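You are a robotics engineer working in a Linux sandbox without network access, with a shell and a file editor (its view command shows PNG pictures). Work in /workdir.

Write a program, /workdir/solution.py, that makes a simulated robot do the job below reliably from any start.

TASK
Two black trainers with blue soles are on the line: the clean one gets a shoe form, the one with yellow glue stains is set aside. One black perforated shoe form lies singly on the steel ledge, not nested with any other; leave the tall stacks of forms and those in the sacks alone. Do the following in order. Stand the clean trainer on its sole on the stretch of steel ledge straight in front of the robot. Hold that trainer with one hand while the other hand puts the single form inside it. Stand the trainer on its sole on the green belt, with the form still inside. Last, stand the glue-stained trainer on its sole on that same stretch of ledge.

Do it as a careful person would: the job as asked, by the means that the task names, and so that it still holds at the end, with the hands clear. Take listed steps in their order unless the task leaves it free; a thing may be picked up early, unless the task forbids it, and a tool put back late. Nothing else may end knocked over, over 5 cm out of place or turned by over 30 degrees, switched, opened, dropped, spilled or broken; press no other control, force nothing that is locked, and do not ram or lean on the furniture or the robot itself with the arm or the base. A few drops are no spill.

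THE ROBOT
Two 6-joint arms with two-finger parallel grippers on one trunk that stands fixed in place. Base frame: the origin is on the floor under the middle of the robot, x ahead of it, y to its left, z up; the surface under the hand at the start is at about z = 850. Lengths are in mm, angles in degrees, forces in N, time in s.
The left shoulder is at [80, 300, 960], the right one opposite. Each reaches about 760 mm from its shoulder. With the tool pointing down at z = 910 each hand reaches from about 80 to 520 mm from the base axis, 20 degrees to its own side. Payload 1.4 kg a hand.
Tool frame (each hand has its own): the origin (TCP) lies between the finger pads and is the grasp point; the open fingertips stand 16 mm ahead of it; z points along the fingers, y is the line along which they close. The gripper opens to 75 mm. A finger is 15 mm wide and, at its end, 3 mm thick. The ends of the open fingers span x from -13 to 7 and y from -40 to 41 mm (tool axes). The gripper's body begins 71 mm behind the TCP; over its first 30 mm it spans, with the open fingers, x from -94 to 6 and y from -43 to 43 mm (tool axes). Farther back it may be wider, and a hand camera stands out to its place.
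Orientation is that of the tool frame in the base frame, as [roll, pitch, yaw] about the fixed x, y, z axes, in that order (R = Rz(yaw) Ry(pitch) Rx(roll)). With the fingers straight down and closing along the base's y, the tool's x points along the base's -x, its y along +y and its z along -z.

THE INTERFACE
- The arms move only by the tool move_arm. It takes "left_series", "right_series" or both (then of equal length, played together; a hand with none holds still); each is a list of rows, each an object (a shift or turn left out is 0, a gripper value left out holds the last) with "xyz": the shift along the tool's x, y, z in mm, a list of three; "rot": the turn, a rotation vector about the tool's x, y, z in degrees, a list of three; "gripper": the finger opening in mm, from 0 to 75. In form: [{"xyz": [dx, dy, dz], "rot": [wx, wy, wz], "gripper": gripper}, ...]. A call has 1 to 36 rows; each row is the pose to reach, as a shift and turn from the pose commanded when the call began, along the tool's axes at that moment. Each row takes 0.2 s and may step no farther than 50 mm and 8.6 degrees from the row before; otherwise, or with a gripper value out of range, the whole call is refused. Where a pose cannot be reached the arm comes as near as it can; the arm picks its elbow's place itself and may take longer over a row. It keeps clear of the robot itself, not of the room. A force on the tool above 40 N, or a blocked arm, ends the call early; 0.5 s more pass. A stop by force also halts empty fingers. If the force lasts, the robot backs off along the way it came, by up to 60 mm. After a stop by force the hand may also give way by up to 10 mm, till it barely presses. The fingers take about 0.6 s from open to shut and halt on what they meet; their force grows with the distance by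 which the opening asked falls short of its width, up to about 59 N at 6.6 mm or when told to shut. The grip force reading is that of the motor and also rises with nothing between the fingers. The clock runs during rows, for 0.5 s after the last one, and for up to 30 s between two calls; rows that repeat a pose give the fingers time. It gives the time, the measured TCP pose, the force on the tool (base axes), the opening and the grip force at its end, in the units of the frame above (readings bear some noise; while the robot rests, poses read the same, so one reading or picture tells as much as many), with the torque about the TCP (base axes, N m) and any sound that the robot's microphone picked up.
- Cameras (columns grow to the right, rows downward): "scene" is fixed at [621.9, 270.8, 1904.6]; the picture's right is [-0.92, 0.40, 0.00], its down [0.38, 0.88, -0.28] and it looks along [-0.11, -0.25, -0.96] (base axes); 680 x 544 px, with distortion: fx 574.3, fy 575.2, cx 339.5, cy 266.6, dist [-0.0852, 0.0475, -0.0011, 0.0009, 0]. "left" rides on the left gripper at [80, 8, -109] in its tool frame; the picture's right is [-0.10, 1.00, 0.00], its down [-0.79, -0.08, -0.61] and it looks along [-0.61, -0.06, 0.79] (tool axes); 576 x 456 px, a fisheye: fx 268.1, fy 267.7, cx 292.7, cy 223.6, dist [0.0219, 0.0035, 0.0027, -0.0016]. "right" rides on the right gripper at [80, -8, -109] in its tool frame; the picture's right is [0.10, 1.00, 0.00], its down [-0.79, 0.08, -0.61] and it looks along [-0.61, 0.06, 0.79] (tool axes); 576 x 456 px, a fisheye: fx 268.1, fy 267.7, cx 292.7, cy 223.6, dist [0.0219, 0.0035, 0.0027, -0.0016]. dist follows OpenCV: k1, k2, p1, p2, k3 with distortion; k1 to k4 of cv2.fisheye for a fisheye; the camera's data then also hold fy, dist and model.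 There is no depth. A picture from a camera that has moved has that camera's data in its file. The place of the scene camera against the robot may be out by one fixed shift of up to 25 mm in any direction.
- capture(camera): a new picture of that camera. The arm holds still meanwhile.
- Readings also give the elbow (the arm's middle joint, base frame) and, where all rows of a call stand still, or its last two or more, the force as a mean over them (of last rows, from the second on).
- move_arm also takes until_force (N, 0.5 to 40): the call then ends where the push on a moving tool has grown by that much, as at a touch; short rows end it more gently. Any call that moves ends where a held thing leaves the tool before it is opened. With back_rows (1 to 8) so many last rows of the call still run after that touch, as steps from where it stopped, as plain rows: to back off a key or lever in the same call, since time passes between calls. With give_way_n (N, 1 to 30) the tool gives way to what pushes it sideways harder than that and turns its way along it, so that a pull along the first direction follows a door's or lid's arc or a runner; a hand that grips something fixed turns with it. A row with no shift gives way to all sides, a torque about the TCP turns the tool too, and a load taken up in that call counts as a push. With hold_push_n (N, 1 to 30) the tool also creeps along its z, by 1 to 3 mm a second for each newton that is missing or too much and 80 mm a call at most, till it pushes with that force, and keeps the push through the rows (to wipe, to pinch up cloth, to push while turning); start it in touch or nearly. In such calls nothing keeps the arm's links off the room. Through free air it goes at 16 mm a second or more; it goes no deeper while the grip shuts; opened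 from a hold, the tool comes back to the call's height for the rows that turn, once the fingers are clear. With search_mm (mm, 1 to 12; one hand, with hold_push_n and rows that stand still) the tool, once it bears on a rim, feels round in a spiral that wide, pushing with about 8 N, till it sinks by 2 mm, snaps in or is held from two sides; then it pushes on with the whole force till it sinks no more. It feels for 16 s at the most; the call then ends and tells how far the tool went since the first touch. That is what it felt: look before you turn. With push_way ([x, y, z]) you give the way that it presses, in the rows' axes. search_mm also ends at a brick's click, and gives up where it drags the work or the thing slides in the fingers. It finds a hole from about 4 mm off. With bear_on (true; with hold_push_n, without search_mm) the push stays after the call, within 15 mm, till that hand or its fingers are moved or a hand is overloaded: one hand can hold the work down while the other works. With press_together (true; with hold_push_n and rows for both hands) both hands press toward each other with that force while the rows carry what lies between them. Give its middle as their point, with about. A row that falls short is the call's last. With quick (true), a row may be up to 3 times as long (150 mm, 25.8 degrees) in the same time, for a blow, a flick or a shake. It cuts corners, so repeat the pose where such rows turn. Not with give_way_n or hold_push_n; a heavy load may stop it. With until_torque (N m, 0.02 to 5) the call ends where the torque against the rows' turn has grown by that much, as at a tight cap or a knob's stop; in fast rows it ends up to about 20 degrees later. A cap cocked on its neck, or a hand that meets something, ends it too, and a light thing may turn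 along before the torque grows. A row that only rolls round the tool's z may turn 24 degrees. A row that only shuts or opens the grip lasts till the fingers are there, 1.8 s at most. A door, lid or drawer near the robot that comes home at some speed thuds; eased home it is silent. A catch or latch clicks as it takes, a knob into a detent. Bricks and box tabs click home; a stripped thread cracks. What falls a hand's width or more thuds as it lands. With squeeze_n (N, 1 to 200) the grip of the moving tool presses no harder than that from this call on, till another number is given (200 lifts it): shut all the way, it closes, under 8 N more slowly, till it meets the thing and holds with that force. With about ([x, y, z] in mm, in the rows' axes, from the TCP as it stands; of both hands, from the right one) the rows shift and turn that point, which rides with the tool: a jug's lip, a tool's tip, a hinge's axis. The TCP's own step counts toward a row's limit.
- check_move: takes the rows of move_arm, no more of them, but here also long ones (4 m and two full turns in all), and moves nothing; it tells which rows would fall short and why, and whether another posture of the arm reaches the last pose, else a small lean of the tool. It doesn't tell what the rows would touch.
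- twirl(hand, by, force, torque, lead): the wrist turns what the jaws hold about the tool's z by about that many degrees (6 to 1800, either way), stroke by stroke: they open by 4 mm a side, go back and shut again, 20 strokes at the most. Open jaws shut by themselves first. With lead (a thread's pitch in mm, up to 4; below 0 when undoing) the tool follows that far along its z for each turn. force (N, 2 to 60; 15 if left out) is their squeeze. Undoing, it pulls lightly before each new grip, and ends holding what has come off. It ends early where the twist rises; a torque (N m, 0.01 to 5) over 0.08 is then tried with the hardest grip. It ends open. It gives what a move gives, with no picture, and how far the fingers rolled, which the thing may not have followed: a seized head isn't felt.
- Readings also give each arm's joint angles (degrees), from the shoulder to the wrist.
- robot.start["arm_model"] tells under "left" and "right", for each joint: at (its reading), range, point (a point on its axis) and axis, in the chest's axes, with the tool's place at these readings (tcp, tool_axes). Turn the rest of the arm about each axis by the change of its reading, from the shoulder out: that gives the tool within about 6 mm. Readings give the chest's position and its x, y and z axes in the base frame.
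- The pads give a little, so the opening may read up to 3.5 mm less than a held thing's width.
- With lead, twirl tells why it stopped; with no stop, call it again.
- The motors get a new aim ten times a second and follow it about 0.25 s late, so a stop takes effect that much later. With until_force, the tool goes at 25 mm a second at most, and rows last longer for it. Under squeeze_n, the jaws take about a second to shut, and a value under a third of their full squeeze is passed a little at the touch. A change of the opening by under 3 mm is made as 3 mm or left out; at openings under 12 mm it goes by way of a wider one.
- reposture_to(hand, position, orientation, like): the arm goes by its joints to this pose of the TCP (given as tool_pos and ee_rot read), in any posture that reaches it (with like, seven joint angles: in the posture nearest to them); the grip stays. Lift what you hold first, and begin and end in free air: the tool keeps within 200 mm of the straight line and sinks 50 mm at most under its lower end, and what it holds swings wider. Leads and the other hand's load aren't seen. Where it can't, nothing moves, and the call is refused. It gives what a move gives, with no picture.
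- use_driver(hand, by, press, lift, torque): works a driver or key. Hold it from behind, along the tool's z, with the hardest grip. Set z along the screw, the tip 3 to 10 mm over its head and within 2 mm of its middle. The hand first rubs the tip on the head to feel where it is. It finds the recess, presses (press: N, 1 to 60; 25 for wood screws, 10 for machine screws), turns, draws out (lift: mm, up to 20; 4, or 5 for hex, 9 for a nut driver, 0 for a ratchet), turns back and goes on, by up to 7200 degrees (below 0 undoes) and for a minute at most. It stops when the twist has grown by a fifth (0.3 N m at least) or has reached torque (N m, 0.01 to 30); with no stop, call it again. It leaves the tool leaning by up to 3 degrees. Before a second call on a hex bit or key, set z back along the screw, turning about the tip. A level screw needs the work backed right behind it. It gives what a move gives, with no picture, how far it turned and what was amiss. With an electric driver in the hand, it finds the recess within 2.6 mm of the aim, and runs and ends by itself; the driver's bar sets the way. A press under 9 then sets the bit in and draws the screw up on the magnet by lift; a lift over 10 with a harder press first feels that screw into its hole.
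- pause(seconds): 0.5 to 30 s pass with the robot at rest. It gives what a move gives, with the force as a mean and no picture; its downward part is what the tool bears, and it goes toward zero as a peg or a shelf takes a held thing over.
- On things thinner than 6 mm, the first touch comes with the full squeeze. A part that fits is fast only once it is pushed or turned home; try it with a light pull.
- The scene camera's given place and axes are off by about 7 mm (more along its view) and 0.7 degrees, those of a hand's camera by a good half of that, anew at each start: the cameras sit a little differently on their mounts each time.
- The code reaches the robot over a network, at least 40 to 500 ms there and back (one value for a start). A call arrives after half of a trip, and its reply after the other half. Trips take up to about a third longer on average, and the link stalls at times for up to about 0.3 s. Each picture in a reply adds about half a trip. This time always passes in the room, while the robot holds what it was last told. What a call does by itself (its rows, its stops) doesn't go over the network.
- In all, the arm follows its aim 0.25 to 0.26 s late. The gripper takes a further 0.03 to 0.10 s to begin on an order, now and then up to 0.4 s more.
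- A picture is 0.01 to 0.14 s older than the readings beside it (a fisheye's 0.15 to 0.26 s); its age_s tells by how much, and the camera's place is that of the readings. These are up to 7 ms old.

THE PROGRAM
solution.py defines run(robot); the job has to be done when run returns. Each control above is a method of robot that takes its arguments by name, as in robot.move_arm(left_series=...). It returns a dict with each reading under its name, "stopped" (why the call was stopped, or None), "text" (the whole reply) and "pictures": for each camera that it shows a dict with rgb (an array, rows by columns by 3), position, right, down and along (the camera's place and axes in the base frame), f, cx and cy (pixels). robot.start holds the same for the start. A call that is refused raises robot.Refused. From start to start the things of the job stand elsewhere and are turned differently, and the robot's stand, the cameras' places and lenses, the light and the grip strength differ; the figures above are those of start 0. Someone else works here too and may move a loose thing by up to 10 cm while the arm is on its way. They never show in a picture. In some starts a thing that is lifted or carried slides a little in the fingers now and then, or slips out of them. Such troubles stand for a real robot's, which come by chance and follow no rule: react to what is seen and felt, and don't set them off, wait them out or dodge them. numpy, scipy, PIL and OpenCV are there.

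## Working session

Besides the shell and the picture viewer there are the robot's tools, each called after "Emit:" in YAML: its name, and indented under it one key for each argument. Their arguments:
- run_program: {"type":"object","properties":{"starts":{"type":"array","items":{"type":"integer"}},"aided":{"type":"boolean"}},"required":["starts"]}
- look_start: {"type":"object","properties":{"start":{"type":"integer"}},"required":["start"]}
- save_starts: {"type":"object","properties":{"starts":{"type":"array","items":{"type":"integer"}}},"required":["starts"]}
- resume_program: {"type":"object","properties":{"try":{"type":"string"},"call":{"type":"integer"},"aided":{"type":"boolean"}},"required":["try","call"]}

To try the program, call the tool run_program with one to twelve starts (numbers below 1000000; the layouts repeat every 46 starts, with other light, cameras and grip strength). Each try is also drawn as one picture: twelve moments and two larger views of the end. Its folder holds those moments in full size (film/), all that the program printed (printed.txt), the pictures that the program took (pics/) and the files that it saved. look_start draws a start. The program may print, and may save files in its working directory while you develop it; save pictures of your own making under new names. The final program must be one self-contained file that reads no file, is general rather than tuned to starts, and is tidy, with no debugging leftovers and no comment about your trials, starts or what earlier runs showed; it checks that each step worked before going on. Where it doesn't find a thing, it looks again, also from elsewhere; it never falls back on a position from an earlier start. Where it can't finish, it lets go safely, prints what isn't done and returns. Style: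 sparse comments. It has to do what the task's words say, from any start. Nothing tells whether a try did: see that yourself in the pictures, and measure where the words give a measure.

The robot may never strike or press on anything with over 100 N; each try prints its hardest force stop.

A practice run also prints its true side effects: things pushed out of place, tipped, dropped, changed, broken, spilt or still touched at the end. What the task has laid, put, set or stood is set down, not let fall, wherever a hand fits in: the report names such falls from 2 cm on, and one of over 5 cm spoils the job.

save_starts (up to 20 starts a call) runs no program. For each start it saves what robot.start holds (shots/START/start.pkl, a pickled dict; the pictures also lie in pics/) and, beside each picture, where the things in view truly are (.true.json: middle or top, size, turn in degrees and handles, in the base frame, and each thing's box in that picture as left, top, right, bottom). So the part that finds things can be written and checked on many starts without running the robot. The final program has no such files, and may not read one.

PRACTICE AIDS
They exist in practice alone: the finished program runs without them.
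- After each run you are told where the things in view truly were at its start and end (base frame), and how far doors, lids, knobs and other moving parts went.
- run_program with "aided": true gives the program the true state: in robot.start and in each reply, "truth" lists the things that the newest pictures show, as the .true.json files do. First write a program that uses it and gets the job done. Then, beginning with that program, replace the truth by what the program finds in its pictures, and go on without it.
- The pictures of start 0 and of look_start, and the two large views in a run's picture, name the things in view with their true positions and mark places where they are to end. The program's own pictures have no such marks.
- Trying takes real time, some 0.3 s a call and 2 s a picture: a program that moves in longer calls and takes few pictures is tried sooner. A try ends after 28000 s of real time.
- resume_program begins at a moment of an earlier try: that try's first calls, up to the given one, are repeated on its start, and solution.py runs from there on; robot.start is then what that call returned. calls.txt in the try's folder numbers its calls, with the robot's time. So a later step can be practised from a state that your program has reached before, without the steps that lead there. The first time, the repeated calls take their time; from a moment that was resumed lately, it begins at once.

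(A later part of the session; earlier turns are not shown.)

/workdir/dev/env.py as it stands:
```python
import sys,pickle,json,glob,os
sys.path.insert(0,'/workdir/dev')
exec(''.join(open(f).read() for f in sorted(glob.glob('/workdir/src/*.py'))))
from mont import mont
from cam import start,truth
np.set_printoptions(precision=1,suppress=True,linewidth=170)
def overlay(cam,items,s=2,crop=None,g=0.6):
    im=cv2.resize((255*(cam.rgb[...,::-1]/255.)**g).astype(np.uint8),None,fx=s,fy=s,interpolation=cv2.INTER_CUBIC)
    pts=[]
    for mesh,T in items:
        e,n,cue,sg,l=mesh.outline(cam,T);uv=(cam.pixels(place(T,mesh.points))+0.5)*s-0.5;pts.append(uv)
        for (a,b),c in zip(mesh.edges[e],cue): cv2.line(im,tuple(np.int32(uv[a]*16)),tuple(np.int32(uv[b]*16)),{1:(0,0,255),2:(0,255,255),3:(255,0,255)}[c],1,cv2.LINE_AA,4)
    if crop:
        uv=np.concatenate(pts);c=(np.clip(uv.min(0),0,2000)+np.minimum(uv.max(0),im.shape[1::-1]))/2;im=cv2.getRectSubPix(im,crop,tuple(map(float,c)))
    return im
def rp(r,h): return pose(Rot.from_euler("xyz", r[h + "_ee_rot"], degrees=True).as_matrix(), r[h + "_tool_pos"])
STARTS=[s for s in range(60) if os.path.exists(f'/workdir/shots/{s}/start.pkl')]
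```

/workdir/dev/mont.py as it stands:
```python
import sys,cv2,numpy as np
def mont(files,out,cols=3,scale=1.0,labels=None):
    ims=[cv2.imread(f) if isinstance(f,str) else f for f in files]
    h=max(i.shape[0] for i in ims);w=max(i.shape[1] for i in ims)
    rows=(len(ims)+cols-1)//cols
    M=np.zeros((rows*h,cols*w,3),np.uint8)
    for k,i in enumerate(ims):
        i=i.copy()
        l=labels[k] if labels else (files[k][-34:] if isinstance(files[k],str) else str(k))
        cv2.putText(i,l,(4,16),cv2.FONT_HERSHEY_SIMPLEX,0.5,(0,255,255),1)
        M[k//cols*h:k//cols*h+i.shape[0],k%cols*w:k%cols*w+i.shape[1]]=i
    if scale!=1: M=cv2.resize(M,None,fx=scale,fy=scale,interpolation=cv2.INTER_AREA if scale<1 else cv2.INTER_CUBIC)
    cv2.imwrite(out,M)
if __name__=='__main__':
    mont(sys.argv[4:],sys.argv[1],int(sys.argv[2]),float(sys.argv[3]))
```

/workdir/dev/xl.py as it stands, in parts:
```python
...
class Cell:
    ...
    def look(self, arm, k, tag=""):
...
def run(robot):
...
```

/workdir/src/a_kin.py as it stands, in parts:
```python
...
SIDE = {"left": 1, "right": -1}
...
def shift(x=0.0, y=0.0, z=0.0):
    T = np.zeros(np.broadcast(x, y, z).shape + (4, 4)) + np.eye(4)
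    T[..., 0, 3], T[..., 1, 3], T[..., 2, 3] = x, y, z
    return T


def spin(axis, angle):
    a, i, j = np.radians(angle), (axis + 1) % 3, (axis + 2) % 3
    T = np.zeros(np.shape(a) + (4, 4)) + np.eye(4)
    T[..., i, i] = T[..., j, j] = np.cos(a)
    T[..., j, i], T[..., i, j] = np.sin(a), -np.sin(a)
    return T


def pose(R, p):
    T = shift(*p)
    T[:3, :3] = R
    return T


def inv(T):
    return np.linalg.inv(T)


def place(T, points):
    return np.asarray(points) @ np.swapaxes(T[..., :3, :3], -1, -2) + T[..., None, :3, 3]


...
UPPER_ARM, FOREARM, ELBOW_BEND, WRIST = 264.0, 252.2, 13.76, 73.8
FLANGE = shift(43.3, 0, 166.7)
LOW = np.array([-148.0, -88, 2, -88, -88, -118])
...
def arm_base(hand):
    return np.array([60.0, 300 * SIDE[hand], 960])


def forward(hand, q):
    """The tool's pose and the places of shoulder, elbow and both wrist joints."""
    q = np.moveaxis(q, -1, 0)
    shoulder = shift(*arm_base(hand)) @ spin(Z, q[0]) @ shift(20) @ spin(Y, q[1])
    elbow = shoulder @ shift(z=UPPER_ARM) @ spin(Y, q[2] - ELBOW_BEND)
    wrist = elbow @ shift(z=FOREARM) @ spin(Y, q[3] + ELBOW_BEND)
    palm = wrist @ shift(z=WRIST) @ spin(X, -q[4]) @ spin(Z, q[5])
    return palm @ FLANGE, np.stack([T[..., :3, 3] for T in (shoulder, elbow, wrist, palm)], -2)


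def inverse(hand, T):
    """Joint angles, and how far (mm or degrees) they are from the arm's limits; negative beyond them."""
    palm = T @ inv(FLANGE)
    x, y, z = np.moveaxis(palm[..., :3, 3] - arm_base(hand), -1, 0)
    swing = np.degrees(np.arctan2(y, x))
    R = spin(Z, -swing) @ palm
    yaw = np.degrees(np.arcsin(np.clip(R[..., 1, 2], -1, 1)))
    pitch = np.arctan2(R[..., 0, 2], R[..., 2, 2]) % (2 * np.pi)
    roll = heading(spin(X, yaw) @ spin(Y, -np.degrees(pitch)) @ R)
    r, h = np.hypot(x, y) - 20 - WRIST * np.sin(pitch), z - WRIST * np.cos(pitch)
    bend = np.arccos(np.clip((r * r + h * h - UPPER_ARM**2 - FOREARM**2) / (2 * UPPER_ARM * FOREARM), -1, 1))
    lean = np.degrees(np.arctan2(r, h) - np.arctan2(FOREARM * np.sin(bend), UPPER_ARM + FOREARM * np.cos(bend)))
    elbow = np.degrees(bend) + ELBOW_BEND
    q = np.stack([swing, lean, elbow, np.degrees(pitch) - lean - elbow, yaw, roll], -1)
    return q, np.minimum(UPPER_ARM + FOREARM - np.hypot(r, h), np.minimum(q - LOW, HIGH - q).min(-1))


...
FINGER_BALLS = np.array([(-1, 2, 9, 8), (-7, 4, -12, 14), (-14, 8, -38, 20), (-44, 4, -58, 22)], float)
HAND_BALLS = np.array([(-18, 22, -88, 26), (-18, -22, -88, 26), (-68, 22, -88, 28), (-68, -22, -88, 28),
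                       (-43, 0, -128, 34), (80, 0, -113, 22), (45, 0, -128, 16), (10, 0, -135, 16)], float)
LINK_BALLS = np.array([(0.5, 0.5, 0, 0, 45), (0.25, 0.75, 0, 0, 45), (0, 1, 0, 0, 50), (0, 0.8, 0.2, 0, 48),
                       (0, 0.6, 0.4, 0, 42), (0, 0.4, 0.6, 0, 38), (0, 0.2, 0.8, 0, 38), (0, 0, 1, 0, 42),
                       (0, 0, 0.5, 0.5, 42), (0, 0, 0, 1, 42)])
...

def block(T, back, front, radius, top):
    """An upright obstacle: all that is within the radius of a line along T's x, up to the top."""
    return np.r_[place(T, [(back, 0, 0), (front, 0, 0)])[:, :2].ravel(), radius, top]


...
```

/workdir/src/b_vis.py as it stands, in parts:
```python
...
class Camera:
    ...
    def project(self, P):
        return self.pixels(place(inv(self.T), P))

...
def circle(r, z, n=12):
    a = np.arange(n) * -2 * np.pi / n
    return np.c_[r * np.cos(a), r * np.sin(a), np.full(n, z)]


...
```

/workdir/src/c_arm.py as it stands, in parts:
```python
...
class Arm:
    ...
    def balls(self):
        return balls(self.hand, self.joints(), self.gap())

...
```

Emit:
run_program:
  starts: [23,1,2,15,16]
  aided: true

```text
start 23: the program ran to its end; ended at 41 s after 27 calls; force stops 0; side effects: none; picture: runs/016_start23/film.png
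truly, at the start (base frame, mm): trainer middle [663.0, 142.0, 904.0], turned -74.0 degrees; steel ledge top [430.0, 0.0, 850.0], turned -90.0 degrees; shoe form middle [472.0, -63.0, 869.0], turned 26.0 degrees; green belt top [840.0, 150.0, 848.0], turned -90.0 degrees; glue-stained trainer middle [649.0, -132.0, 903.0], turned 150.0 degrees; shoe form middle [427.0, -395.0, 877.0], turned -100.0 degrees; shoe form middle [427.0, -395.0, 869.0], turned -100.0 degrees; shoe form middle [427.0, -395.0, 884.0], turned -100.0 degrees; shoe form middle [427.0, -395.0, 892.0], turned -100.0 degrees; shoe form middle [427.0, -395.0, 899.0], turned -100.0 degrees; shoe form middle [427.0, -395.0, 906.0], turned -100.0 degrees; shoe form middle [427.0, -395.0, 914.0], turned -100.0 degrees; shoe form middle [427.0, -395.0, 921.0], turned -100.0 degrees; shoe form middle [436.0, 346.0, 884.0], turned -78.0 degrees; shoe form middle [436.0, 346.0, 892.0], turned -78.0 degrees; shoe form middle [436.0, 346.0, 877.0], turned -78.0 degrees
truly, at the end (base frame, mm): trainer middle [663.0, 142.0, 904.0], turned -74.0 degrees; steel ledge top [430.0, 0.0, 850.0], turned -90.0 degrees; shoe form middle [328.0, -35.0, 869.0], turned -7.0 degrees; green belt top [840.0, 150.0, 848.0], turned -90.0 degrees; glue-stained trainer middle [649.0, -132.0, 903.0], turned 150.0 degrees; shoe tongue middle [648.0, -136.0, 915.0], turned to -21.4 degrees (shut -62.0, open 60.0); lacing dial middle [625.0, -175.0, 929.0], turned to 0.0 degrees (shut 0.0, open 180.0); shoe form middle [435.0, 346.0, 1047.0], turned -77.0 degrees; shoe form middle [435.0, 346.0, 1040.0], turned -77.0 degrees; shoe form middle [435.0, 346.0, 1055.0], turned -77.0 degrees; shoe form middle [435.0, 346.0,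 1033.0], turned -77.0 degrees; shoe form middle [435.0, 346.0, 1062.0], turned -77.0 degrees; shoe form middle [435.0, 346.0, 1025.0], turned -77.0 degrees; shoe form middle [435.0, 346.0, 1070.0], turned -77.0 degrees; shoe form middle [435.0, 346.0, 1018.0], turned -77.0 degrees; shoe form middle [435.0, 346.0, 1077.0], turned -77.0 degrees
truly, parts that move: lacing dial turns from 0 (shut) to 180 (open) degrees: 0 at the start, 0 to 0 on the way, 0 at the end; shoe tongue turns from -62 (shut) to 60 (open) degrees: -21.4 at the start, -21.4 to -21.4 on the way, -21.4 at the end
  T  
  T  form [374, -55, 869] h114 t0 z[850, 889] | dial 0 | ngue -21.4
  look f over 1.00 drot [-0.9  1.8  1.1] dp [ 0.3 -4.8  0.6] tcp [-77.4 -84.   70.5]
  look f near 0.13 drot [-1.5  1.  -3.4] dp [-4.9 -9.2  5.7] tcp [-23.3   7.   34.4]
  look f down 0.15 drot [-1.1  0.7 -2.2] dp [-5.7 -8.9  0.8] tcp [-21.8   1.4  21.1]
shut r err [ 1.  3. 12.] F [-3.  0.  4.] gap 0.0 9.9
  T  form [328, -35, 869] h83 t0 z[850, 889]
(array([ 15.8,  62.7,  13.8,  70.7,  27.8, -35.8]), np.float64(-104.49974829882353))
  T over 
  look over 0.48 drot [-2.2  3.7  0.4] dp [ -7.9  -2.8 -11.9] tcp [ -1.  -76.3 104.9]
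Traceback (most recent call last):
  File "solution.py", line 760, in run
    experiment(Cell(robot))
    ~~~~~~~~~~^^^^^^^^^^^^^
  File "solution.py", line 847, in experiment
    insert(c, R, H, [(-38, 55, 50), (-28, 35, 46), (-12, 33, 43), (-2, 60, 40), (10, 66, 40), (22, 32, 42)], 75)
    ~~~~~~^^^^^^^^^^^^^^^^^^^^^^^^^^^^^^^^^^^^^^^^^^^^^^^^^^^^^^^^^^^^^^^^^^^^^^^^^^^^^^^^^^^^^^^^^^^^^^^^^^^^^^
  File "solution.py", line 830, in insert
    R.line(shift(*(T[:3, 3] - R.at()[:3, 3]) * .5) @ pose(T[:3, :3], (R.aim[:3, 3] + T[:3, 3]) / 2), 8); R.settle(T, most=10)
    ~~~~~~^^^^^^^^^^^^^^^^^^^^^^^^^^^^^^^^^^^^^^^^^^^^^^^^^^^^^^^^^^^^^^^^^^^^^^^^^^^^^^^^^^^^^^^^^^^^^
  File "solution.py", line 604, in line
    raise Setback(f"the {self.hand} arm cannot reach that far")
<run_path>.Setback: the right arm cannot reach that far

real s 55

start 1: the program ran to its end; ended at 80 s after 59 calls; force stops 0; side effects: shoe tongue is still touched; picture: runs/016_start1/film.png
truly, at the start (base frame, mm): trainer middle [771.0, -31.0, 903.0], turned -93.0 degrees; steel ledge top [430.0, -50.0, 850.0], turned -90.0 degrees; shoe form middle [414.0, -43.0, 869.0], turned -63.0 degrees; green belt top [840.0, 100.0, 848.0], turned -90.0 degrees; glue-stained trainer middle [693.0, -241.0, 903.0], turned -56.0 degrees; shoe form middle [436.0, 296.0, 884.0], turned -78.0 degrees; shoe form middle [436.0, 296.0, 892.0], turned -78.0 degrees; shoe form middle [436.0, 296.0, 877.0], turned -78.0 degrees; shoe form middle [436.0, 296.0, 899.0], turned -78.0 degrees; shoe form middle [436.0, 296.0, 869.0], turned -78.0 degrees; shoe form middle [436.0, 296.0, 906.0], turned -78.0 degrees; shoe form middle [436.0, 296.0, 914.0], turned -78.0 degrees; shoe form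 middle [436.0, 296.0, 921.0], turned -78.0 degrees; shoe form middle [436.0, 296.0, 929.0], turned -78.0 degrees; shoe form middle [436.0, 296.0, 936.0], turned -78.0 degrees; shoe form middle [436.0, 296.0, 944.0], turned -78.0 degrees
truly, at the end (base frame, mm): trainer middle [682.0, -37.0, 903.0], turned -94.0 degrees; steel ledge top [430.0, -50.0, 850.0], turned -90.0 degrees; shoe form middle [414.0, -43.0, 869.0], turned -63.0 degrees; green belt top [840.0, 100.0, 848.0], turned -90.0 degrees; glue-stained trainer middle [708.0, -231.0, 903.0], turned -55.0 degrees; shoe tongue middle [710.0, -229.0, 923.0], turned to -1.4 degrees (shut -62.0, open 60.0); lacing dial middle [748.0, -203.0, 929.0], turned to 0.0 degrees (shut 0.0, open 180.0); shoe form middle [435.0, 296.0, 1033.0], turned -77.0 degrees; shoe form middle [435.0, 296.0, 1040.0], turned -77.0 degrees; shoe form middle [435.0, 296.0, 1025.0], turned -77.0 degrees; shoe form middle [435.0, 296.0, 1047.0], turned -77.0 degrees; shoe form middle [435.0, 296.0, 1018.0], turned -77.0 degrees; shoe form middle [435.0, 296.0, 1055.0], turned -77.0 degrees; shoe form middle [435.0, 296.0, 1010.0], turned -77.0 degrees; shoe form middle [435.0, 296.0, 1062.0], turned -77.0 degrees; shoe form middle [435.0, 296.0, 1003.0], turned -77.0 degrees
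truly, parts that move: shoe tongue turns from -62 (shut) to 60 (open) degrees: -19.7 at the start, -21.5 to 18 on the way, -1.4 at the end; lacing dial turns from 0 (shut) to 180 (open) degrees: 0 at the start, 0 to 0 on the way, 0 at the end
  T  
DRAG clean tab az 0 slack 54.9 [ 9.4  0.  -3.4]
  T  
  look pre 0.91 drot [-0.4  0.8 -0.2] dp [-2.3 -1.1 -3.4] tcp [-210.3   -4.9  160.3]
  look near 0.76 drot [-0.5 -0.4  0.6] dp [-4.6  1.1 -5.4] tcp [-155.8    1.8  116.7]
at r err [-1.  2.  3.] F [-1.  0.  0.] gap 44.0 0.2
  T  ngue -19.7 | dial 0
  look at 0.67 drot [-0.6 -0.6 -0.6] dp [-4.9  2.7 -5.2] tcp [-126.6    1.1  100.7]
shut r err [-2.  1.  1.] F [-3. -1. -0.] gap 13.8 22.0
  T  clean [771, -32, 903] h-3 t0 z[848, 959] | ngue -19.6
None
pulled r err [ 4. -2. -8.] F [ 7.  3. -1.] gap 13.8 21.9
  T  clean [740, -38, 903] h-3 t0 z[848, 959] | ngue -19.5
None
pulled r err [ 3. -2. -8.] F [ 8.  6. -1.] gap 13.8 22.4
  T  clean [683, -36, 904] h-3 t1 z[848, 960]
  T off clean [682, -37, 903] h-4 t0 z[848, 959]
  look tongue 0.72 drot [ 0.4 -0.1  0. ] dp [-3.6 -0.7 -1.6] tcp [-65.6   3.2 148.4]
  look tongue 0.70 drot [-0.1  0.1 -1. ] dp [-1.9 -2.8 -2.4] tcp [-50.   -3.   72.1]
-32 42 r err [ 1. -2.  9.] F [-6.  2.  1.] gap 0.0 40.6
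  T  ngue -21.4 | dial 0
-14 44 r err [-5. -9.  1.] F [-9. -1. -0.] gap 0.0 40.3
  T  glue [707, -234, 904] h36 t0 z[847, 960] | ngue -19.4
-14 65 r err [-3. -6. -1.] F [-8. -1. -3.] gap 0.0 40.1
  T  glue [707, -233, 903] h35 t0 z[848, 959] | ngue -2.6
-10 85 r err [-3. -6. -6.] F [-4. -1. -1.] gap 0.0 40.4
  T  glue [708, -231, 903] h35 t0 z[848, 959] | ngue -1.4
Traceback (most recent call last):
  File "solution.py", line 760, in run
    experiment(Cell(robot))
    ~~~~~~~~~~^^^^^^^^^^^^^
  File "solution.py", line 854, in experiment
    go(R, G(x, z), 8); show(R, f"{x} {z}"); c.state()
    ~~^^^^^^^^^^^^^^^
  File "solution.py", line 727, in go
    arm.line(T, step); arm.settle(T, **kw)
    ~~~~~~~~^^^^^^^^^
  File "solution.py", line 604, in line
    raise Setback(f"the {self.hand} arm cannot reach that far")
<run_path>.Setback: the right arm cannot reach that far

real s 117

start 2: the program ran to its end; ended at 92 s after 67 calls; force stops 0; side effects: none; picture: runs/016_start2/film.png
truly, at the start (base frame, mm): trainer middle [813.0, 119.0, 903.0], turned 150.0 degrees; steel ledge top [430.0, -50.0, 850.0], turned -90.0 degrees; shoe form middle [370.0, -28.0, 869.0], turned -45.0 degrees; glue-stained trainer middle [713.0, -185.0, 903.0], turned 42.0 degrees; shoe form middle [436.0, 296.0, 884.0], turned -78.0 degrees; shoe form middle [436.0, 296.0, 892.0], turned -78.0 degrees; shoe form middle [436.0, 296.0, 877.0], turned -78.0 degrees; shoe form middle [436.0, 296.0, 899.0], turned -78.0 degrees; shoe form middle [436.0, 296.0, 869.0], turned -78.0 degrees; shoe form middle [436.0, 296.0, 906.0], turned -78.0 degrees; shoe form middle [436.0, 296.0, 914.0], turned -78.0 degrees; shoe form middle [436.0, 296.0, 921.0], turned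 -78.0 degrees; shoe form middle [436.0, 296.0, 929.0], turned -78.0 degrees; shoe form middle [436.0, 296.0, 936.0], turned -78.0 degrees; shoe form middle [436.0, 296.0, 944.0], turned -78.0 degrees; shoe form middle [436.0, 296.0, 951.0], turned -78.0 degrees
truly, at the end (base frame, mm): trainer middle [734.0, 132.0, 903.0], turned 125.0 degrees; steel ledge top [430.0, -50.0, 850.0], turned -90.0 degrees; shoe form middle [370.0, -28.0, 869.0], turned -45.0 degrees; green belt top [840.0, 100.0, 848.0], turned -90.0 degrees; glue-stained trainer middle [611.0, -187.0, 904.0], turned 82.0 degrees; shoe form middle [426.0, 305.0, 1032.0], turned -97.0 degrees; shoe form middle [426.0, 305.0, 1040.0], turned -97.0 degrees; shoe form middle [426.0, 305.0, 1025.0], turned -97.0 degrees; shoe form middle [426.0, 305.0, 1047.0], turned -97.0 degrees; shoe form middle [426.0, 305.0, 1018.0], turned -97.0 degrees; shoe form middle [426.0, 305.0, 1055.0], turned -97.0 degrees; shoe form middle [426.0, 305.0, 1010.0], turned -97.0 degrees; shoe form middle [426.0, 305.0, 1062.0], turned -97.0 degrees; shoe form middle [427.0, 305.0, 1003.0], turned -97.0 degrees; shoe form middle [426.0, 305.0, 1069.0], turned -97.0 degrees; shoe form middle [426.0, 305.0, 995.0], turned -97.0 degrees
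truly, parts that move: lacing dial turns from 0 (shut) to 180 (open) degrees: 0 at the start, 0 to 23.3 on the way, 23.3 at the end; shoe tongue turns from -62 (shut) to 60 (open) degrees: -19.7 at the start, -47.8 to -12.9 on the way, -18.6 at the end
  T  
DRAG clean dial az 103 slack 8.1 [-2.2  9.6 -1.7]
  T  dial 0 | ngue -19.7
  look pre 0.84 drot [ 2.3 -0.1 -0.9] dp [ 2.1 -2.2 -7.3] tcp [ 76.1 -89.  126.2]
  look near 0.76 drot [ 2.4  0.8 -2.8] dp [ 1.3  3.5 -6.9] tcp [ 52.2 -40.6 101.7]
at l err [ 3.  1. 10.] F [17. -6.  1.] gap 49.9 0.1
  T  ngue -45.5
  look at 0.63 drot [ 0.3 -2.9 -2.6] dp [ 0.9  9.8 -7.8] tcp [ 45.7 -11.9  82.1]
shut l err [ 3. -1. 12.] F [ 2. -0.  1.] gap 23.8 23.5
  T  clean [812, 118, 903] h-119 t0 z[848, 959] | dial 0.9 | ngue -13
None
pulled l err [ 4. -2.  3.] F [10. -3. -1.] gap 23.8 23.8
  T  clean [776, 127, 903] h-121 t0 z[848, 959] | dial -0 | ngue -13.3
None
pulled l err [5. 1. 1.] F [ 6. -2. -2.] gap 23.8 23.3
  T  clean [735, 133, 903] h-144 t0 z[848, 959] | ngue -14.2
  T off clean [734, 132, 903] h-145 t0 z[848, 959] | ngue -12.9
DRAG glue dial az -118 slack 70.3 [-4.5 -8.3 -3.4]
  T  dial 0 | ngue -21.4
  look pre 0.81 drot [ 4.3 -4.5  0. ] dp [-11.9  -2.5  13.4] tcp [ 94.5  86.9 155.1]
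  look near 0.75 drot [ 4.4 -3.9 -0.3] dp [-10.   -1.6  14.8] tcp [ 61.9  24.1 100.8]
at r err [ 4.  1. 11.] F [3. 1. 2.] gap 49.9 0.3
  T  ngue -39.3
  look at 0.47 drot [ 1.4 -3.6 -3.4] dp [-1.8  2.5 10.3] tcp [46.3 -9.4 80.2]
shut r err [ 6. -1. 14.] F [1. 1. 1.] gap 21.8 22.1
  T  glue [710, -187, 904] h134 t1 z[847, 961] | dial 20.5 | ngue -13
None
pulled r err [8. 1. 5.] F [ 6.  3. -1.] gap 20.7 24.0
  T  glue [675, -194, 905] h134 t2 z[845, 964] | dial 19.6 | ngue -13.4
None
pulled r err [5. 6. 8.] F [ 0.  3. -1.] gap 20.2 21.7
  T  glue [635, -181, 908] h171 t4 z[844, 972] | dial 19.5 | ngue -15.2
  T off glue [611, -187, 904] h172 t1 z[847, 962] | dial 23.3 | ngue -18.6
real s 1055

start 15: the program ran to its end; ended at 18 s after 14 calls; force stops 0; side effects: none; picture: runs/016_start15/film.png
truly, at the start (base frame, mm): trainer middle [824.0, 233.0, 903.0], turned -178.0 degrees; steel ledge top [430.0, 150.0, 850.0], turned -90.0 degrees; shoe form middle [476.0, 169.0, 869.0], turned 121.0 degrees; green belt top [840.0, 300.0, 848.0], turned -90.0 degrees; glue-stained trainer middle [806.0, -101.0, 903.0], turned 113.0 degrees; shoe form middle [427.0, -245.0, 884.0], turned -100.0 degrees; shoe form middle [427.0, -245.0, 892.0], turned -100.0 degrees; shoe form middle [427.0, -245.0, 877.0], turned -100.0 degrees; shoe form middle [427.0, -245.0, 899.0], turned -100.0 degrees; shoe form middle [427.0, -245.0, 869.0], turned -100.0 degrees; shoe form middle [427.0, -245.0, 906.0], turned -100.0 degrees; shoe form middle [427.0, -245.0, 914.0], turned -100.0 degrees; shoe form middle [427.0, -245.0, 921.0], turned -100.0 degrees; shoe form middle [427.0, -245.0, 929.0], turned -100.0 degrees; shoe form middle [487.0, -357.0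, 884.0], turned -104.0 degrees; shoe form middle [487.0, -357.0, 892.0], turned -104.0 degrees
truly, at the end (base frame, mm): trainer middle [824.0, 233.0, 903.0], turned -178.0 degrees; steel ledge top [430.0, 150.0, 850.0], turned -90.0 degrees; shoe form middle [476.0, 169.0, 869.0], turned 121.0 degrees; green belt top [840.0, 300.0, 848.0], turned -90.0 degrees; glue-stained trainer middle [806.0, -101.0, 903.0], turned 113.0 degrees; shoe tongue middle [824.0, 230.0, 916.0], turned to -19.7 degrees (shut -62.0, open 60.0); lacing dial middle [826.0, 184.0, 929.0], turned to 0.0 degrees (shut 0.0, open 180.0); shoe form middle [427.0, -245.0, 1033.0], turned -100.0 degrees; shoe form middle [427.0, -245.0, 1040.0], turned -100.0 degrees; shoe form middle [426.0, -245.0, 1025.0], turned -100.0 degrees; shoe form middle [427.0, -245.0, 1048.0], turned -100.0 degrees; shoe form middle [426.0, -245.0, 1018.0], turned -100.0 degrees; shoe form middle [427.0, -245.0, 1055.0], turned -100.0 degrees; shoe form middle [426.0, -245.0, 1010.0], turned -100.0 degrees; shoe form middle [427.0, -245.0, 1063.0], turned -100.0 degrees; shoe form middle [427.0, -245.0, 1003.0], turned -100.0 degrees
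truly, parts that move: shoe tongue turns from -62 (shut) to 60 (open) degrees: -19.7 at the start, -19.7 to -19.7 on the way, -19.7 at the end; lacing dial turns from 0 (shut) to 180 (open) degrees: 0 at the start, 0 to 0 on the way, 0 at the end
  T  
DRAG clean tab az 92 slack 10.8 [-0.4  9.9 -1.4]
  T  ngue -19.7
  look pre 0.60 drot [ 0.6 -2.3  0.9] dp [-6.6  1.1  0.9] tcp [-119.6 -103.7  148.5]
  look near 0.58 drot [ 0.6 -1.4  1.4] dp [-7.6  4.6  1.7] tcp [-125.1  -40.3  120.3]
Traceback (most recent call last):
  File "solution.py", line 760, in run
    experiment(Cell(robot))
    ~~~~~~~~~~^^^^^^^^^^^^^
  File "solution.py", line 866, in experiment
    drag(c, L, "clean", "tab", 30); drag(c, R, "glue", "dial")
    ~~~~^^^^^^^^^^^^^^^^^^^^^^^^^^
  File "solution.py", line 807, in drag
    arm.line(shift(z=up * .6) @ T, 8); arm.line(T, 8); arm.settle(aim(arm, S @ G), most=25); show(arm, "at"); c.state(); c.look(arm, k, "at")
    ~~~~~~~~^^^^^^^^^^^^^^^^^^^^^^^^^
  File "solution.py", line 604, in line
    raise Setback(f"the {self.hand} arm cannot reach that far")
<run_path>.Setback: the left arm cannot reach that far

real s 19

start 16: the program ran to its end; ended at 51 s after 42 calls; force stops 1, the hardest at 61 N; side effects: none; picture: runs/016_start16/film.png
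truly, at the start (base frame, mm): trainer middle [812.0, 196.0, 903.0], turned 84.0 degrees; steel ledge top [430.0, 50.0, 850.0], turned -90.0 degrees; shoe form middle [375.0, 84.0, 869.0], turned 85.0 degrees; green belt top [840.0, 200.0, 848.0], turned -90.0 degrees; glue-stained trainer middle [797.0, -95.0, 903.0], turned 143.0 degrees; shoe form middle [436.0, 396.0, 884.0], turned -78.0 degrees; shoe form middle [436.0, 396.0, 877.0], turned -78.0 degrees; shoe form middle [436.0, 396.0, 892.0], turned -78.0 degrees; shoe form middle [436.0, 396.0, 869.0], turned -78.0 degrees; shoe form middle [436.0, 396.0, 899.0], turned -78.0 degrees; shoe form middle [436.0, 396.0, 906.0], turned -78.0 degrees; shoe form middle [436.0, 396.0, 914.0], turned -78.0 degrees; shoe form middle [436.0, 396.0, 921.0], turned -78.0 degrees; shoe form middle [436.0, 396.0, 929.0], turned -78.0 degrees; shoe form middle [436.0, 396.0, 936.0], turned -78.0 degrees; shoe form middle [436.0, 396.0, 944.0], turned -78.0 degrees
truly, at the end (base frame, mm): trainer middle [784.0, 214.0, 903.0], turned 89.0 degrees; steel ledge top [430.0, 50.0, 850.0], turned -90.0 degrees; shoe form middle [375.0, 84.0, 869.0], turned 85.0 degrees; green belt top [840.0, 200.0, 848.0], turned -90.0 degrees; glue-stained trainer middle [797.0, -95.0, 903.0], turned 143.0 degrees; lacing dial middle [735.0, 215.0, 929.0], turned to 0.0 degrees (shut 0.0, open 180.0); shoe tongue middle [781.0, 214.0, 916.0], turned to -18.2 degrees (shut -62.0, open 60.0); threaded hang tag middle [644.0, 395.0, 848.0], turned -28.0 degrees; shoe form middle [427.0, -345.0, 1048.0], turned -100.0 degrees; shoe form middle [427.0, -345.0, 1040.0], turned -100.0 degrees; shoe form middle [427.0, -345.0, 1055.0], turned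 -100.0 degrees; shoe form middle [427.0, -345.0, 1033.0], turned -100.0 degrees; shoe form middle [427.0, -345.0, 1063.0], turned -100.0 degrees; shoe form middle [426.0, -345.0, 1025.0], turned -100.0 degrees; shoe form middle [426.0, -345.0, 1018.0], turned -100.0 degrees; shoe form middle [426.0, -345.0, 1010.0], turned -100.0 degrees
truly, parts that move: lacing dial turns from 0 (shut) to 180 (open) degrees: 0 at the start, 0 to 0 on the way, 0 at the end; shoe tongue turns from -62 (shut) to 60 (open) degrees: -19.7 at the start, -19.7 to -17.7 on the way, -18.2 at the end
  T  
DRAG clean toe az 178 slack 30.4 [-9.5  0.  -3.1]
  T  dial 0 | ngue -19.7
  look pre 0.83 drot [ 2.4  1.  -1.8] dp [ 3.3  2.6 -0.3] tcp [173.2  -4.3  77.3]
  look near 0.69 drot [ 2.3  1.8 -1.1] dp [-2.2  3.5  4.4] tcp [143.1  -0.2  54.8]
at l err [ 11. -17.  48.] F [-1. -3.  4.] gap 74.5 0.1
  T  clean [853, 189, 905] h177 t1 z[847, 963] | ngue -18.8
  look at 0.64 drot [ 1.6  0.3 -1.2] dp [-3.3 -2.4 -2.4] tcp [134.3   1.1  53. ]
shut l err [  6. -12.  29.] F [-2. -1.  2.] gap 40.2 22.3
  T  clean [852, 190, 903] h176 t0 z[848, 959] | ngue -18.5
None
pulled l err [ 9. -7. 21.] F [ 5. -0. -2.] gap 39.6 21.3
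  T  clean [817, 201, 904] h177 t1 z[847, 961]
None
pulled l err [10. -4. 20.] F [ 5. -1. -2.] gap 39.4 21.5
  T  clean [763, 215, 904] h178 t1 z[848, 961] | ngue -18.4
  T  clean [765, 215, 908] h178 t3 z[845, 970]
stopped in row 4 (left hand): the held thing left the tool; the commanded pose is now the measured one
lift l err [0. 0. 0.] F [ 0. -1. -0.] gap 0.0 39.9
  T  clean [773, 214, 903] h178 t0 z[848, 959] | ngue -17.8
None
Traceback (most recent call last):
  File "solution.py", line 760, in run
    experiment(Cell(robot))
    ~~~~~~~~~~^^^^^^^^^^^^^
  File "solution.py", line 868, in experiment
    drag(c, L, "clean", "toe"); drag(c, R, "glue", "dial")
    ~~~~^^^^^^^^^^^^^^^^^^^^^^
  File "solution.py", line 816, in drag
    arm.line(shift(z=-10) @ arm.aim); arm.grip(opening, squeeze_n=200); arm.line(shift(z=up + 10) @ level(70) @ arm.aim); c.state("off")
                                                                        ~~~~~~~~^^^^^^^^^^^^^^^^^^^^^^^^^^^^^^^^^^^^^^^^
  File "solution.py", line 605, in line
    self.must(path, opening, **options)
    ~~~~~~~~~^^^^^^^^^^^^^^^^^^^^^^^^^^
  File "solution.py", line 599, in must
    raise Setback(f"the {self.hand} arm stopped: {stop}")
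<run_path>.Setback: the left arm stopped: stopped in row 3 (left hand): the force on the tool passed its limit at 61 N (the readings are from after the stop); the commanded pose is now the measured one

real s 70
```

```bash
cd /workdir; cut -c1-150 runs/016_start2/calls.txt | head -24; python - <<'E'
import pickle,json,glob
L=pickle.load(open('runs/016_start2/log.pkl','rb'))
for i,(t,c,r) in enumerate(L):
    s=[x for x in r['truth'] if x['name']=='shoe form' and x['centre'][1]>250]
    if s: print(i,t,c,s[0]['centre'],s[0]['yaw'],end='; ')
print()
import collections
for s in range(46):
    names={}
    for f in glob.glob(f'shots/{s}/pics/*.true.json'):
        for x in json.load(open(f))['things']:
            if x['name']=='steel ledge': led=x['top']
            if x['name'] not in('trainer','glue-stained trainer','shoe form','steel ledge','green belt'): names[x['name']]=(x.get('centre') or x.get('top'),x.get('size'),x.get('yaw'))
    if names: print(s,led,names)
E
```

```text
1 1.1 s reposture_to
2 6.3 s move_arm
3 7.3 s reposture_to
4 10.3 s move_arm
5 10.5 s capture
6 18.8 s move_arm
7 19.9 s move_arm
8 20.1 s capture
9 21.2 s move_arm
10 21.4 s capture
11 23.1 s move_arm
12 24.0 s move_arm
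13 25.0 s move_arm
14 25.9 s move_arm
15 26.8 s move_arm
16 27.1 s capture
17 29.0 s move_arm
18 30.1 s move_arm
19 31.1 s move_arm
20 32.0 s move_arm
21 32.2 s capture
22 33.3 s move_arm
23 33.5 s capture
24 36.8 s move_arm
0  scene [435.0, 296.0, 1033.0] -77.0; 12  scene [426.0, 305.0, 1040.0] -97.0; 13 pre right [426.0, 305.0, 1040.0] -97.0; 14 near right [426.0, 305.0, 1040.0] -97.0; 15  scene [426.0, 305.0, 1032.0] -97.0; 16 at right [426.0, 305.0, 1032.0] -97.0; 17  scene [426.0, 305.0, 1032.0] -97.0; 18 shut right [426.0, 305.0, 1032.0] -97.0; 19  scene [426.0, 305.0, 1032.0] -97.0; 20  scene [426.0, 305.0, 1032.0] -97.0; 21 pulled right [426.0, 305.0, 1032.0] -97.0; 22 off scene [426.0, 305.0, 1032.0] -97.0; 
```

View /workdir/runs/016_start2/film.png

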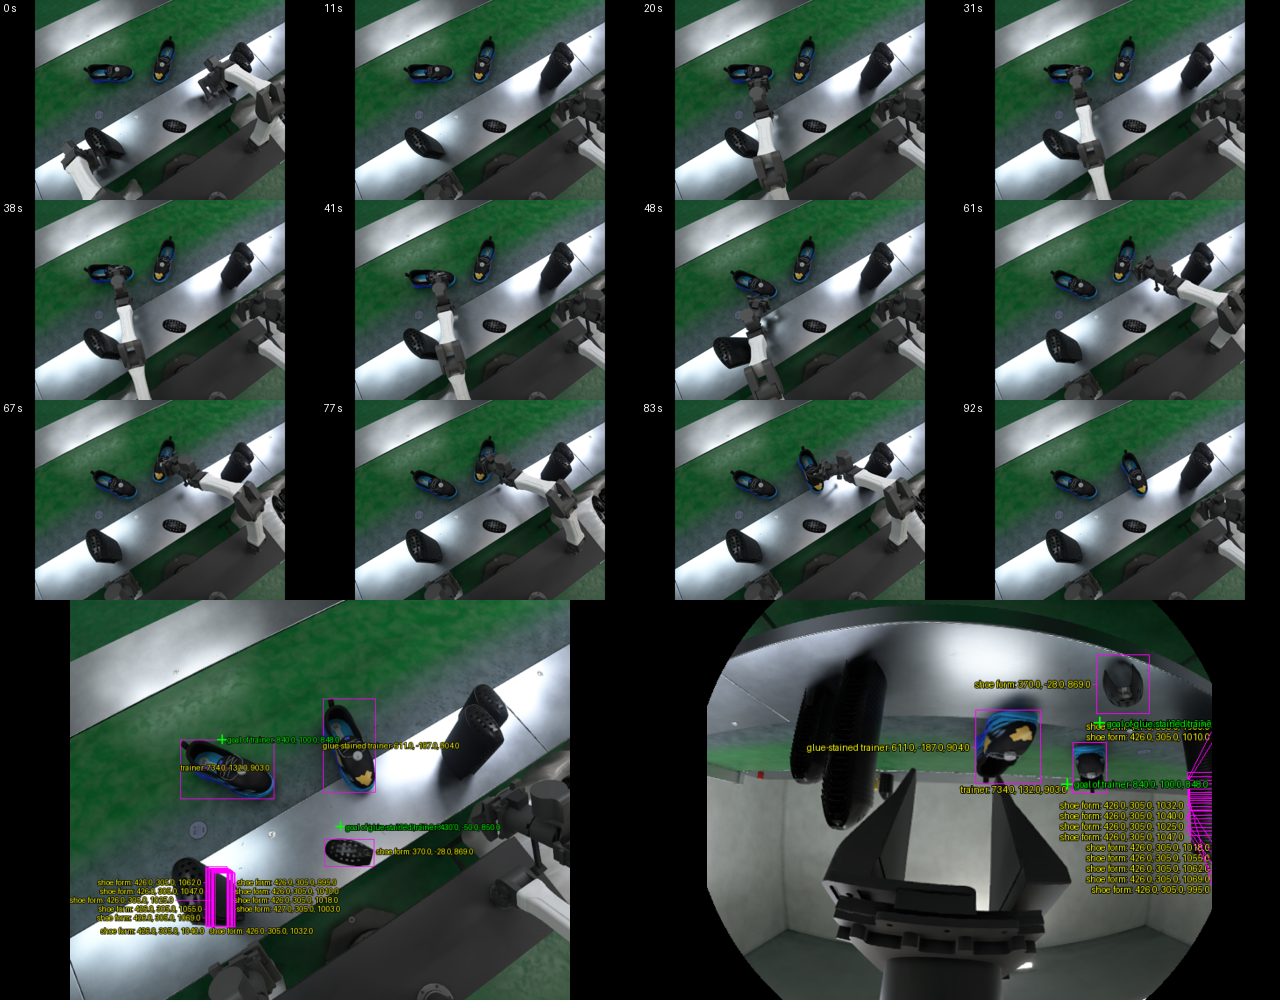

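```bash
cd /workdir
python - <<'E'
exec(open('/workdir/dev/env.py').read())
L=pickle.load(open('runs/016_start2/log.pkl','rb'))
print([(i,t,c) for i,(t,c,r) in enumerate(L)][:8])
class C: pass
ims=[]
for hand,ih,isc in (('left',5,4),('right',16,15)):
    side=SIDE[hand]
    right, along = np.array([-0.097 * side, 0.995, -0.001]), np.array([-0.609, -0.060 * side, 0.791])
    mount=pose(Rot.from_matrix(np.c_[right, np.cross(along, right), along]).as_matrix(), [80, 7.9 * side, -109.4])
    T=Camera(L[ih][2]['pictures'][hand]).T@inv(mount); q=inverse(hand,T)[0]; print(q)
    cam=Camera(L[isc][2]['pictures']['scene'])
    S=[x for x in L[isc][2]['truth'] if x['name']=='shoe form' and x['centre'][1]<100][0]
    s=3.2
    im=cv2.resize((255*(cam.rgb[...,::-1]/255.)**.6).astype(np.uint8),None,fx=s,fy=s,interpolation=cv2.INTER_CUBIC)
    cen,rad=balls(hand,q,50); uv=cam.project(cen)
    for p,u,r in zip(cen,uv,rad):
        cv2.circle(im,tuple(np.int32((u+.5)*s)),int(r*s*cam.f[0]/place(inv(cam.T),[p])[0,2]),(0,0,255),1,cv2.LINE_AA)
    c=(uv.min(0)+uv.max(0))/2*s
    ims.append(cv2.getRectSubPix(im,(700,1100) if hand=='left' else (900,1100),tuple(map(float,c))))
cv2.imwrite('view/a.png',np.hstack(ims))
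E
```

```text
[(0, '', 'scene'), (1, '', 'scene'), (2, 'pre', 'left'), (3, 'near', 'left'), (4, '', 'scene'), (5, 'at', 'left'), (6, '', 'scene'), (7, 'shut', 'left')]
[-17.8  71.4  39.5 -13.5   2.9  -2.4]
[ 14.3  46.1  78.5 -11.   -2.   -2.6]
```

View /workdir/view/a.png

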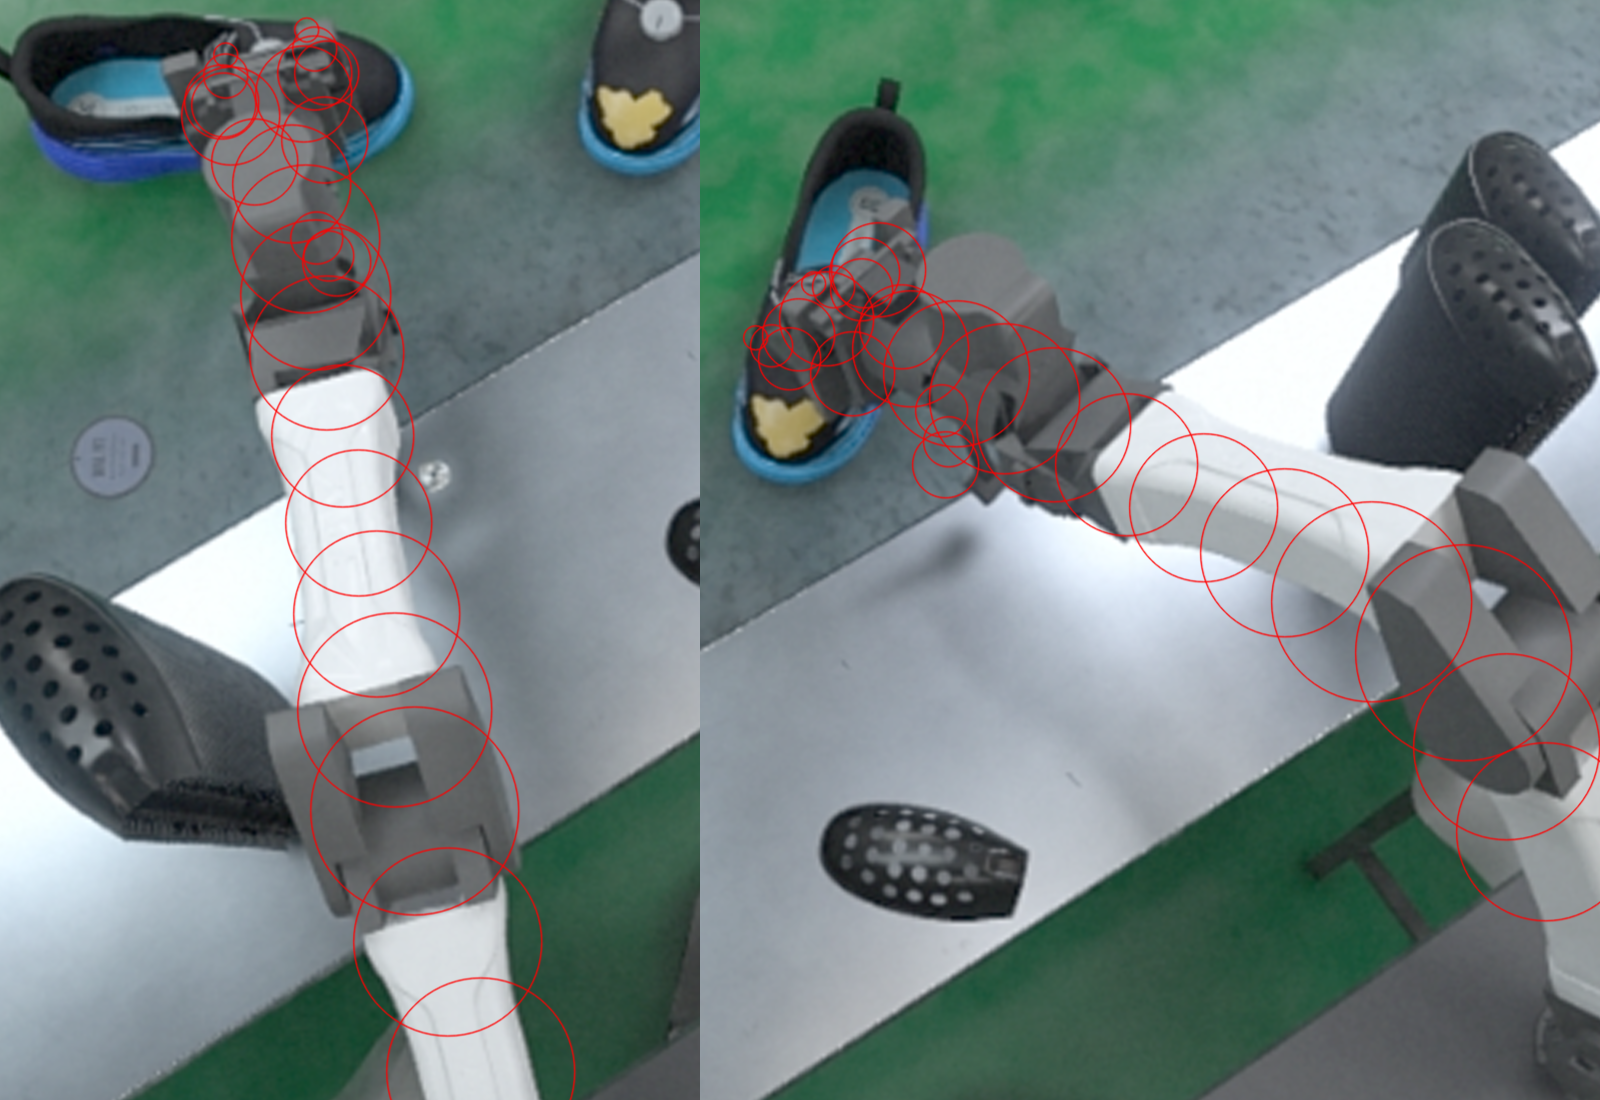

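```bash
cd /workdir
python - <<'E'
s=open('/workdir/src/a_kin.py').read()
old=s[s.index('def forward'):s.index('def inverse')]
new='''def forward(hand, q):
    """The poses of the tool, the wrist, the forearm and the upper arm."""
    q = np.moveaxis(q, -1, 0)
    upper = shift(*arm_base(hand)) @ spin(Z, q[0]) @ shift(20) @ spin(Y, q[1])
    fore = upper @ shift(z=UPPER_ARM) @ spin(Y, q[2])
    wrist = fore @ spin(Y, -ELBOW_BEND) @ shift(z=FOREARM) @ spin(Y, q[3] + ELBOW_BEND)
    return wrist @ shift(z=WRIST) @ spin(X, -q[4]) @ spin(Z, q[5]) @ FLANGE, wrist, fore, upper


'''
s=s.replace(old,new)
old=s[s.index('LINK_BALLS ='):s.index('def block(')]
new='''LINK_BALLS = [np.array([(0, 0, 37, 38), (0, 0, 74, 37), (-45, 0, 74, 35)], float),
              np.array([(0, 0, 0, 47), (-50, 0, 35, 50), (-60, 0, 85, 37), (-60, 0, 125, 33), (-60, 0, 165, 33),
                        (-60, 0, 205, 36), (-60, 0, 245, 41)], float),
              np.array([(0, 0, 140, 32), (0, 0, 205, 38)], float)]
N_FINGER = 2 * len(FINGER_BALLS)


def balls(hand, q, gap):
    """Centres and radii of balls that cover the arm, those of the fingers first."""
    finger = FINGER_BALLS + [0, gap / 2, 0, 0]
    groups = [np.r_[finger, finger * [1, -1, 1, 1], HAND_BALLS], *LINK_BALLS]
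    centres = [place(T, group[:, :3]) for T, group in zip(forward(hand, q), groups)]
    return np.concatenate(centres, -2), np.concatenate(groups)[:, 3]


'''
s=s.replace(old,new)
open('/workdir/src/a_kin.py','w').write(s)
E
python dev/mont.py view/a.png 4 0.62 $(for s in 2 4 6 9 14 16 25 28 32 37 44 45; do echo shots/$s/pics/000_scene.png; done); cat dev/cam.py | head -30
```

```text
import numpy as np,cv2,json,pickle
def cam_R(c): return np.array([c['right'],c['down'],c['along']],float)
def project(c,P,R=None,t=None):
    R=cam_R(c) if R is None else R; t=np.array(c['position']) if t is None else t
    X=(np.atleast_2d(P)-t)@R.T; d=c['dist']
    if c['model']=='fisheye':
        r=np.hypot(X[:,0],X[:,1])+1e-9; th=np.arctan2(r,X[:,2]); t2=th*th
        s=th*(1+t2*(d[0]+t2*(d[1]+t2*(d[2]+t2*d[3]))))/r
        x,y=X[:,0]*s,X[:,1]*s
    else:
        a,b=X[:,0]/X[:,2],X[:,1]/X[:,2]; r2=a*a+b*b; k=1+r2*(d[0]+r2*(d[1]+r2*d[4]))
        x=a*k+2*d[2]*a*b+d[3]*(r2+2*a*a); y=b*k+d[2]*(r2+2*b*b)+2*d[3]*a*b
    return np.c_[c['f']*x+c['cx'],c['fy']*y+c['cy']]
def rays(c,uv):
    uv=np.atleast_2d(uv).astype(float); x=(uv[:,0]-c['cx'])/c['f']; y=(uv[:,1]-c['cy'])/c['fy']; d=c['dist']
    if c['model']=='fisheye':
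        rd=np.hypot(x,y)+1e-9; th=rd.copy()
        for _ in range(10):
            t2=th*th; th=rd/(1+t2*(d[0]+t2*(d[1]+t2*(d[2]+t2*d[3]))))
        return np.c_[np.sin(th)*x/rd,np.sin(th)*y/rd,np.cos(th)]
    K=np.array([[c['f'],0,c['cx']],[0,c['fy'],c['cy']],[0,0,1]])
    n=cv2.undistortPoints(uv[:,None],K,np.array(d,float))[:,0]
    v=np.c_[n,np.ones(len(n))]; return v/np.linalg.norm(v,axis=1)[:,None]
def start(s): return pickle.load(open(f'shots/{s}/start.pkl','rb'))
def truth(s,cam='scene'): return json.load(open(f'shots/{s}/pics/000_{cam}.true.json'))['things']
```

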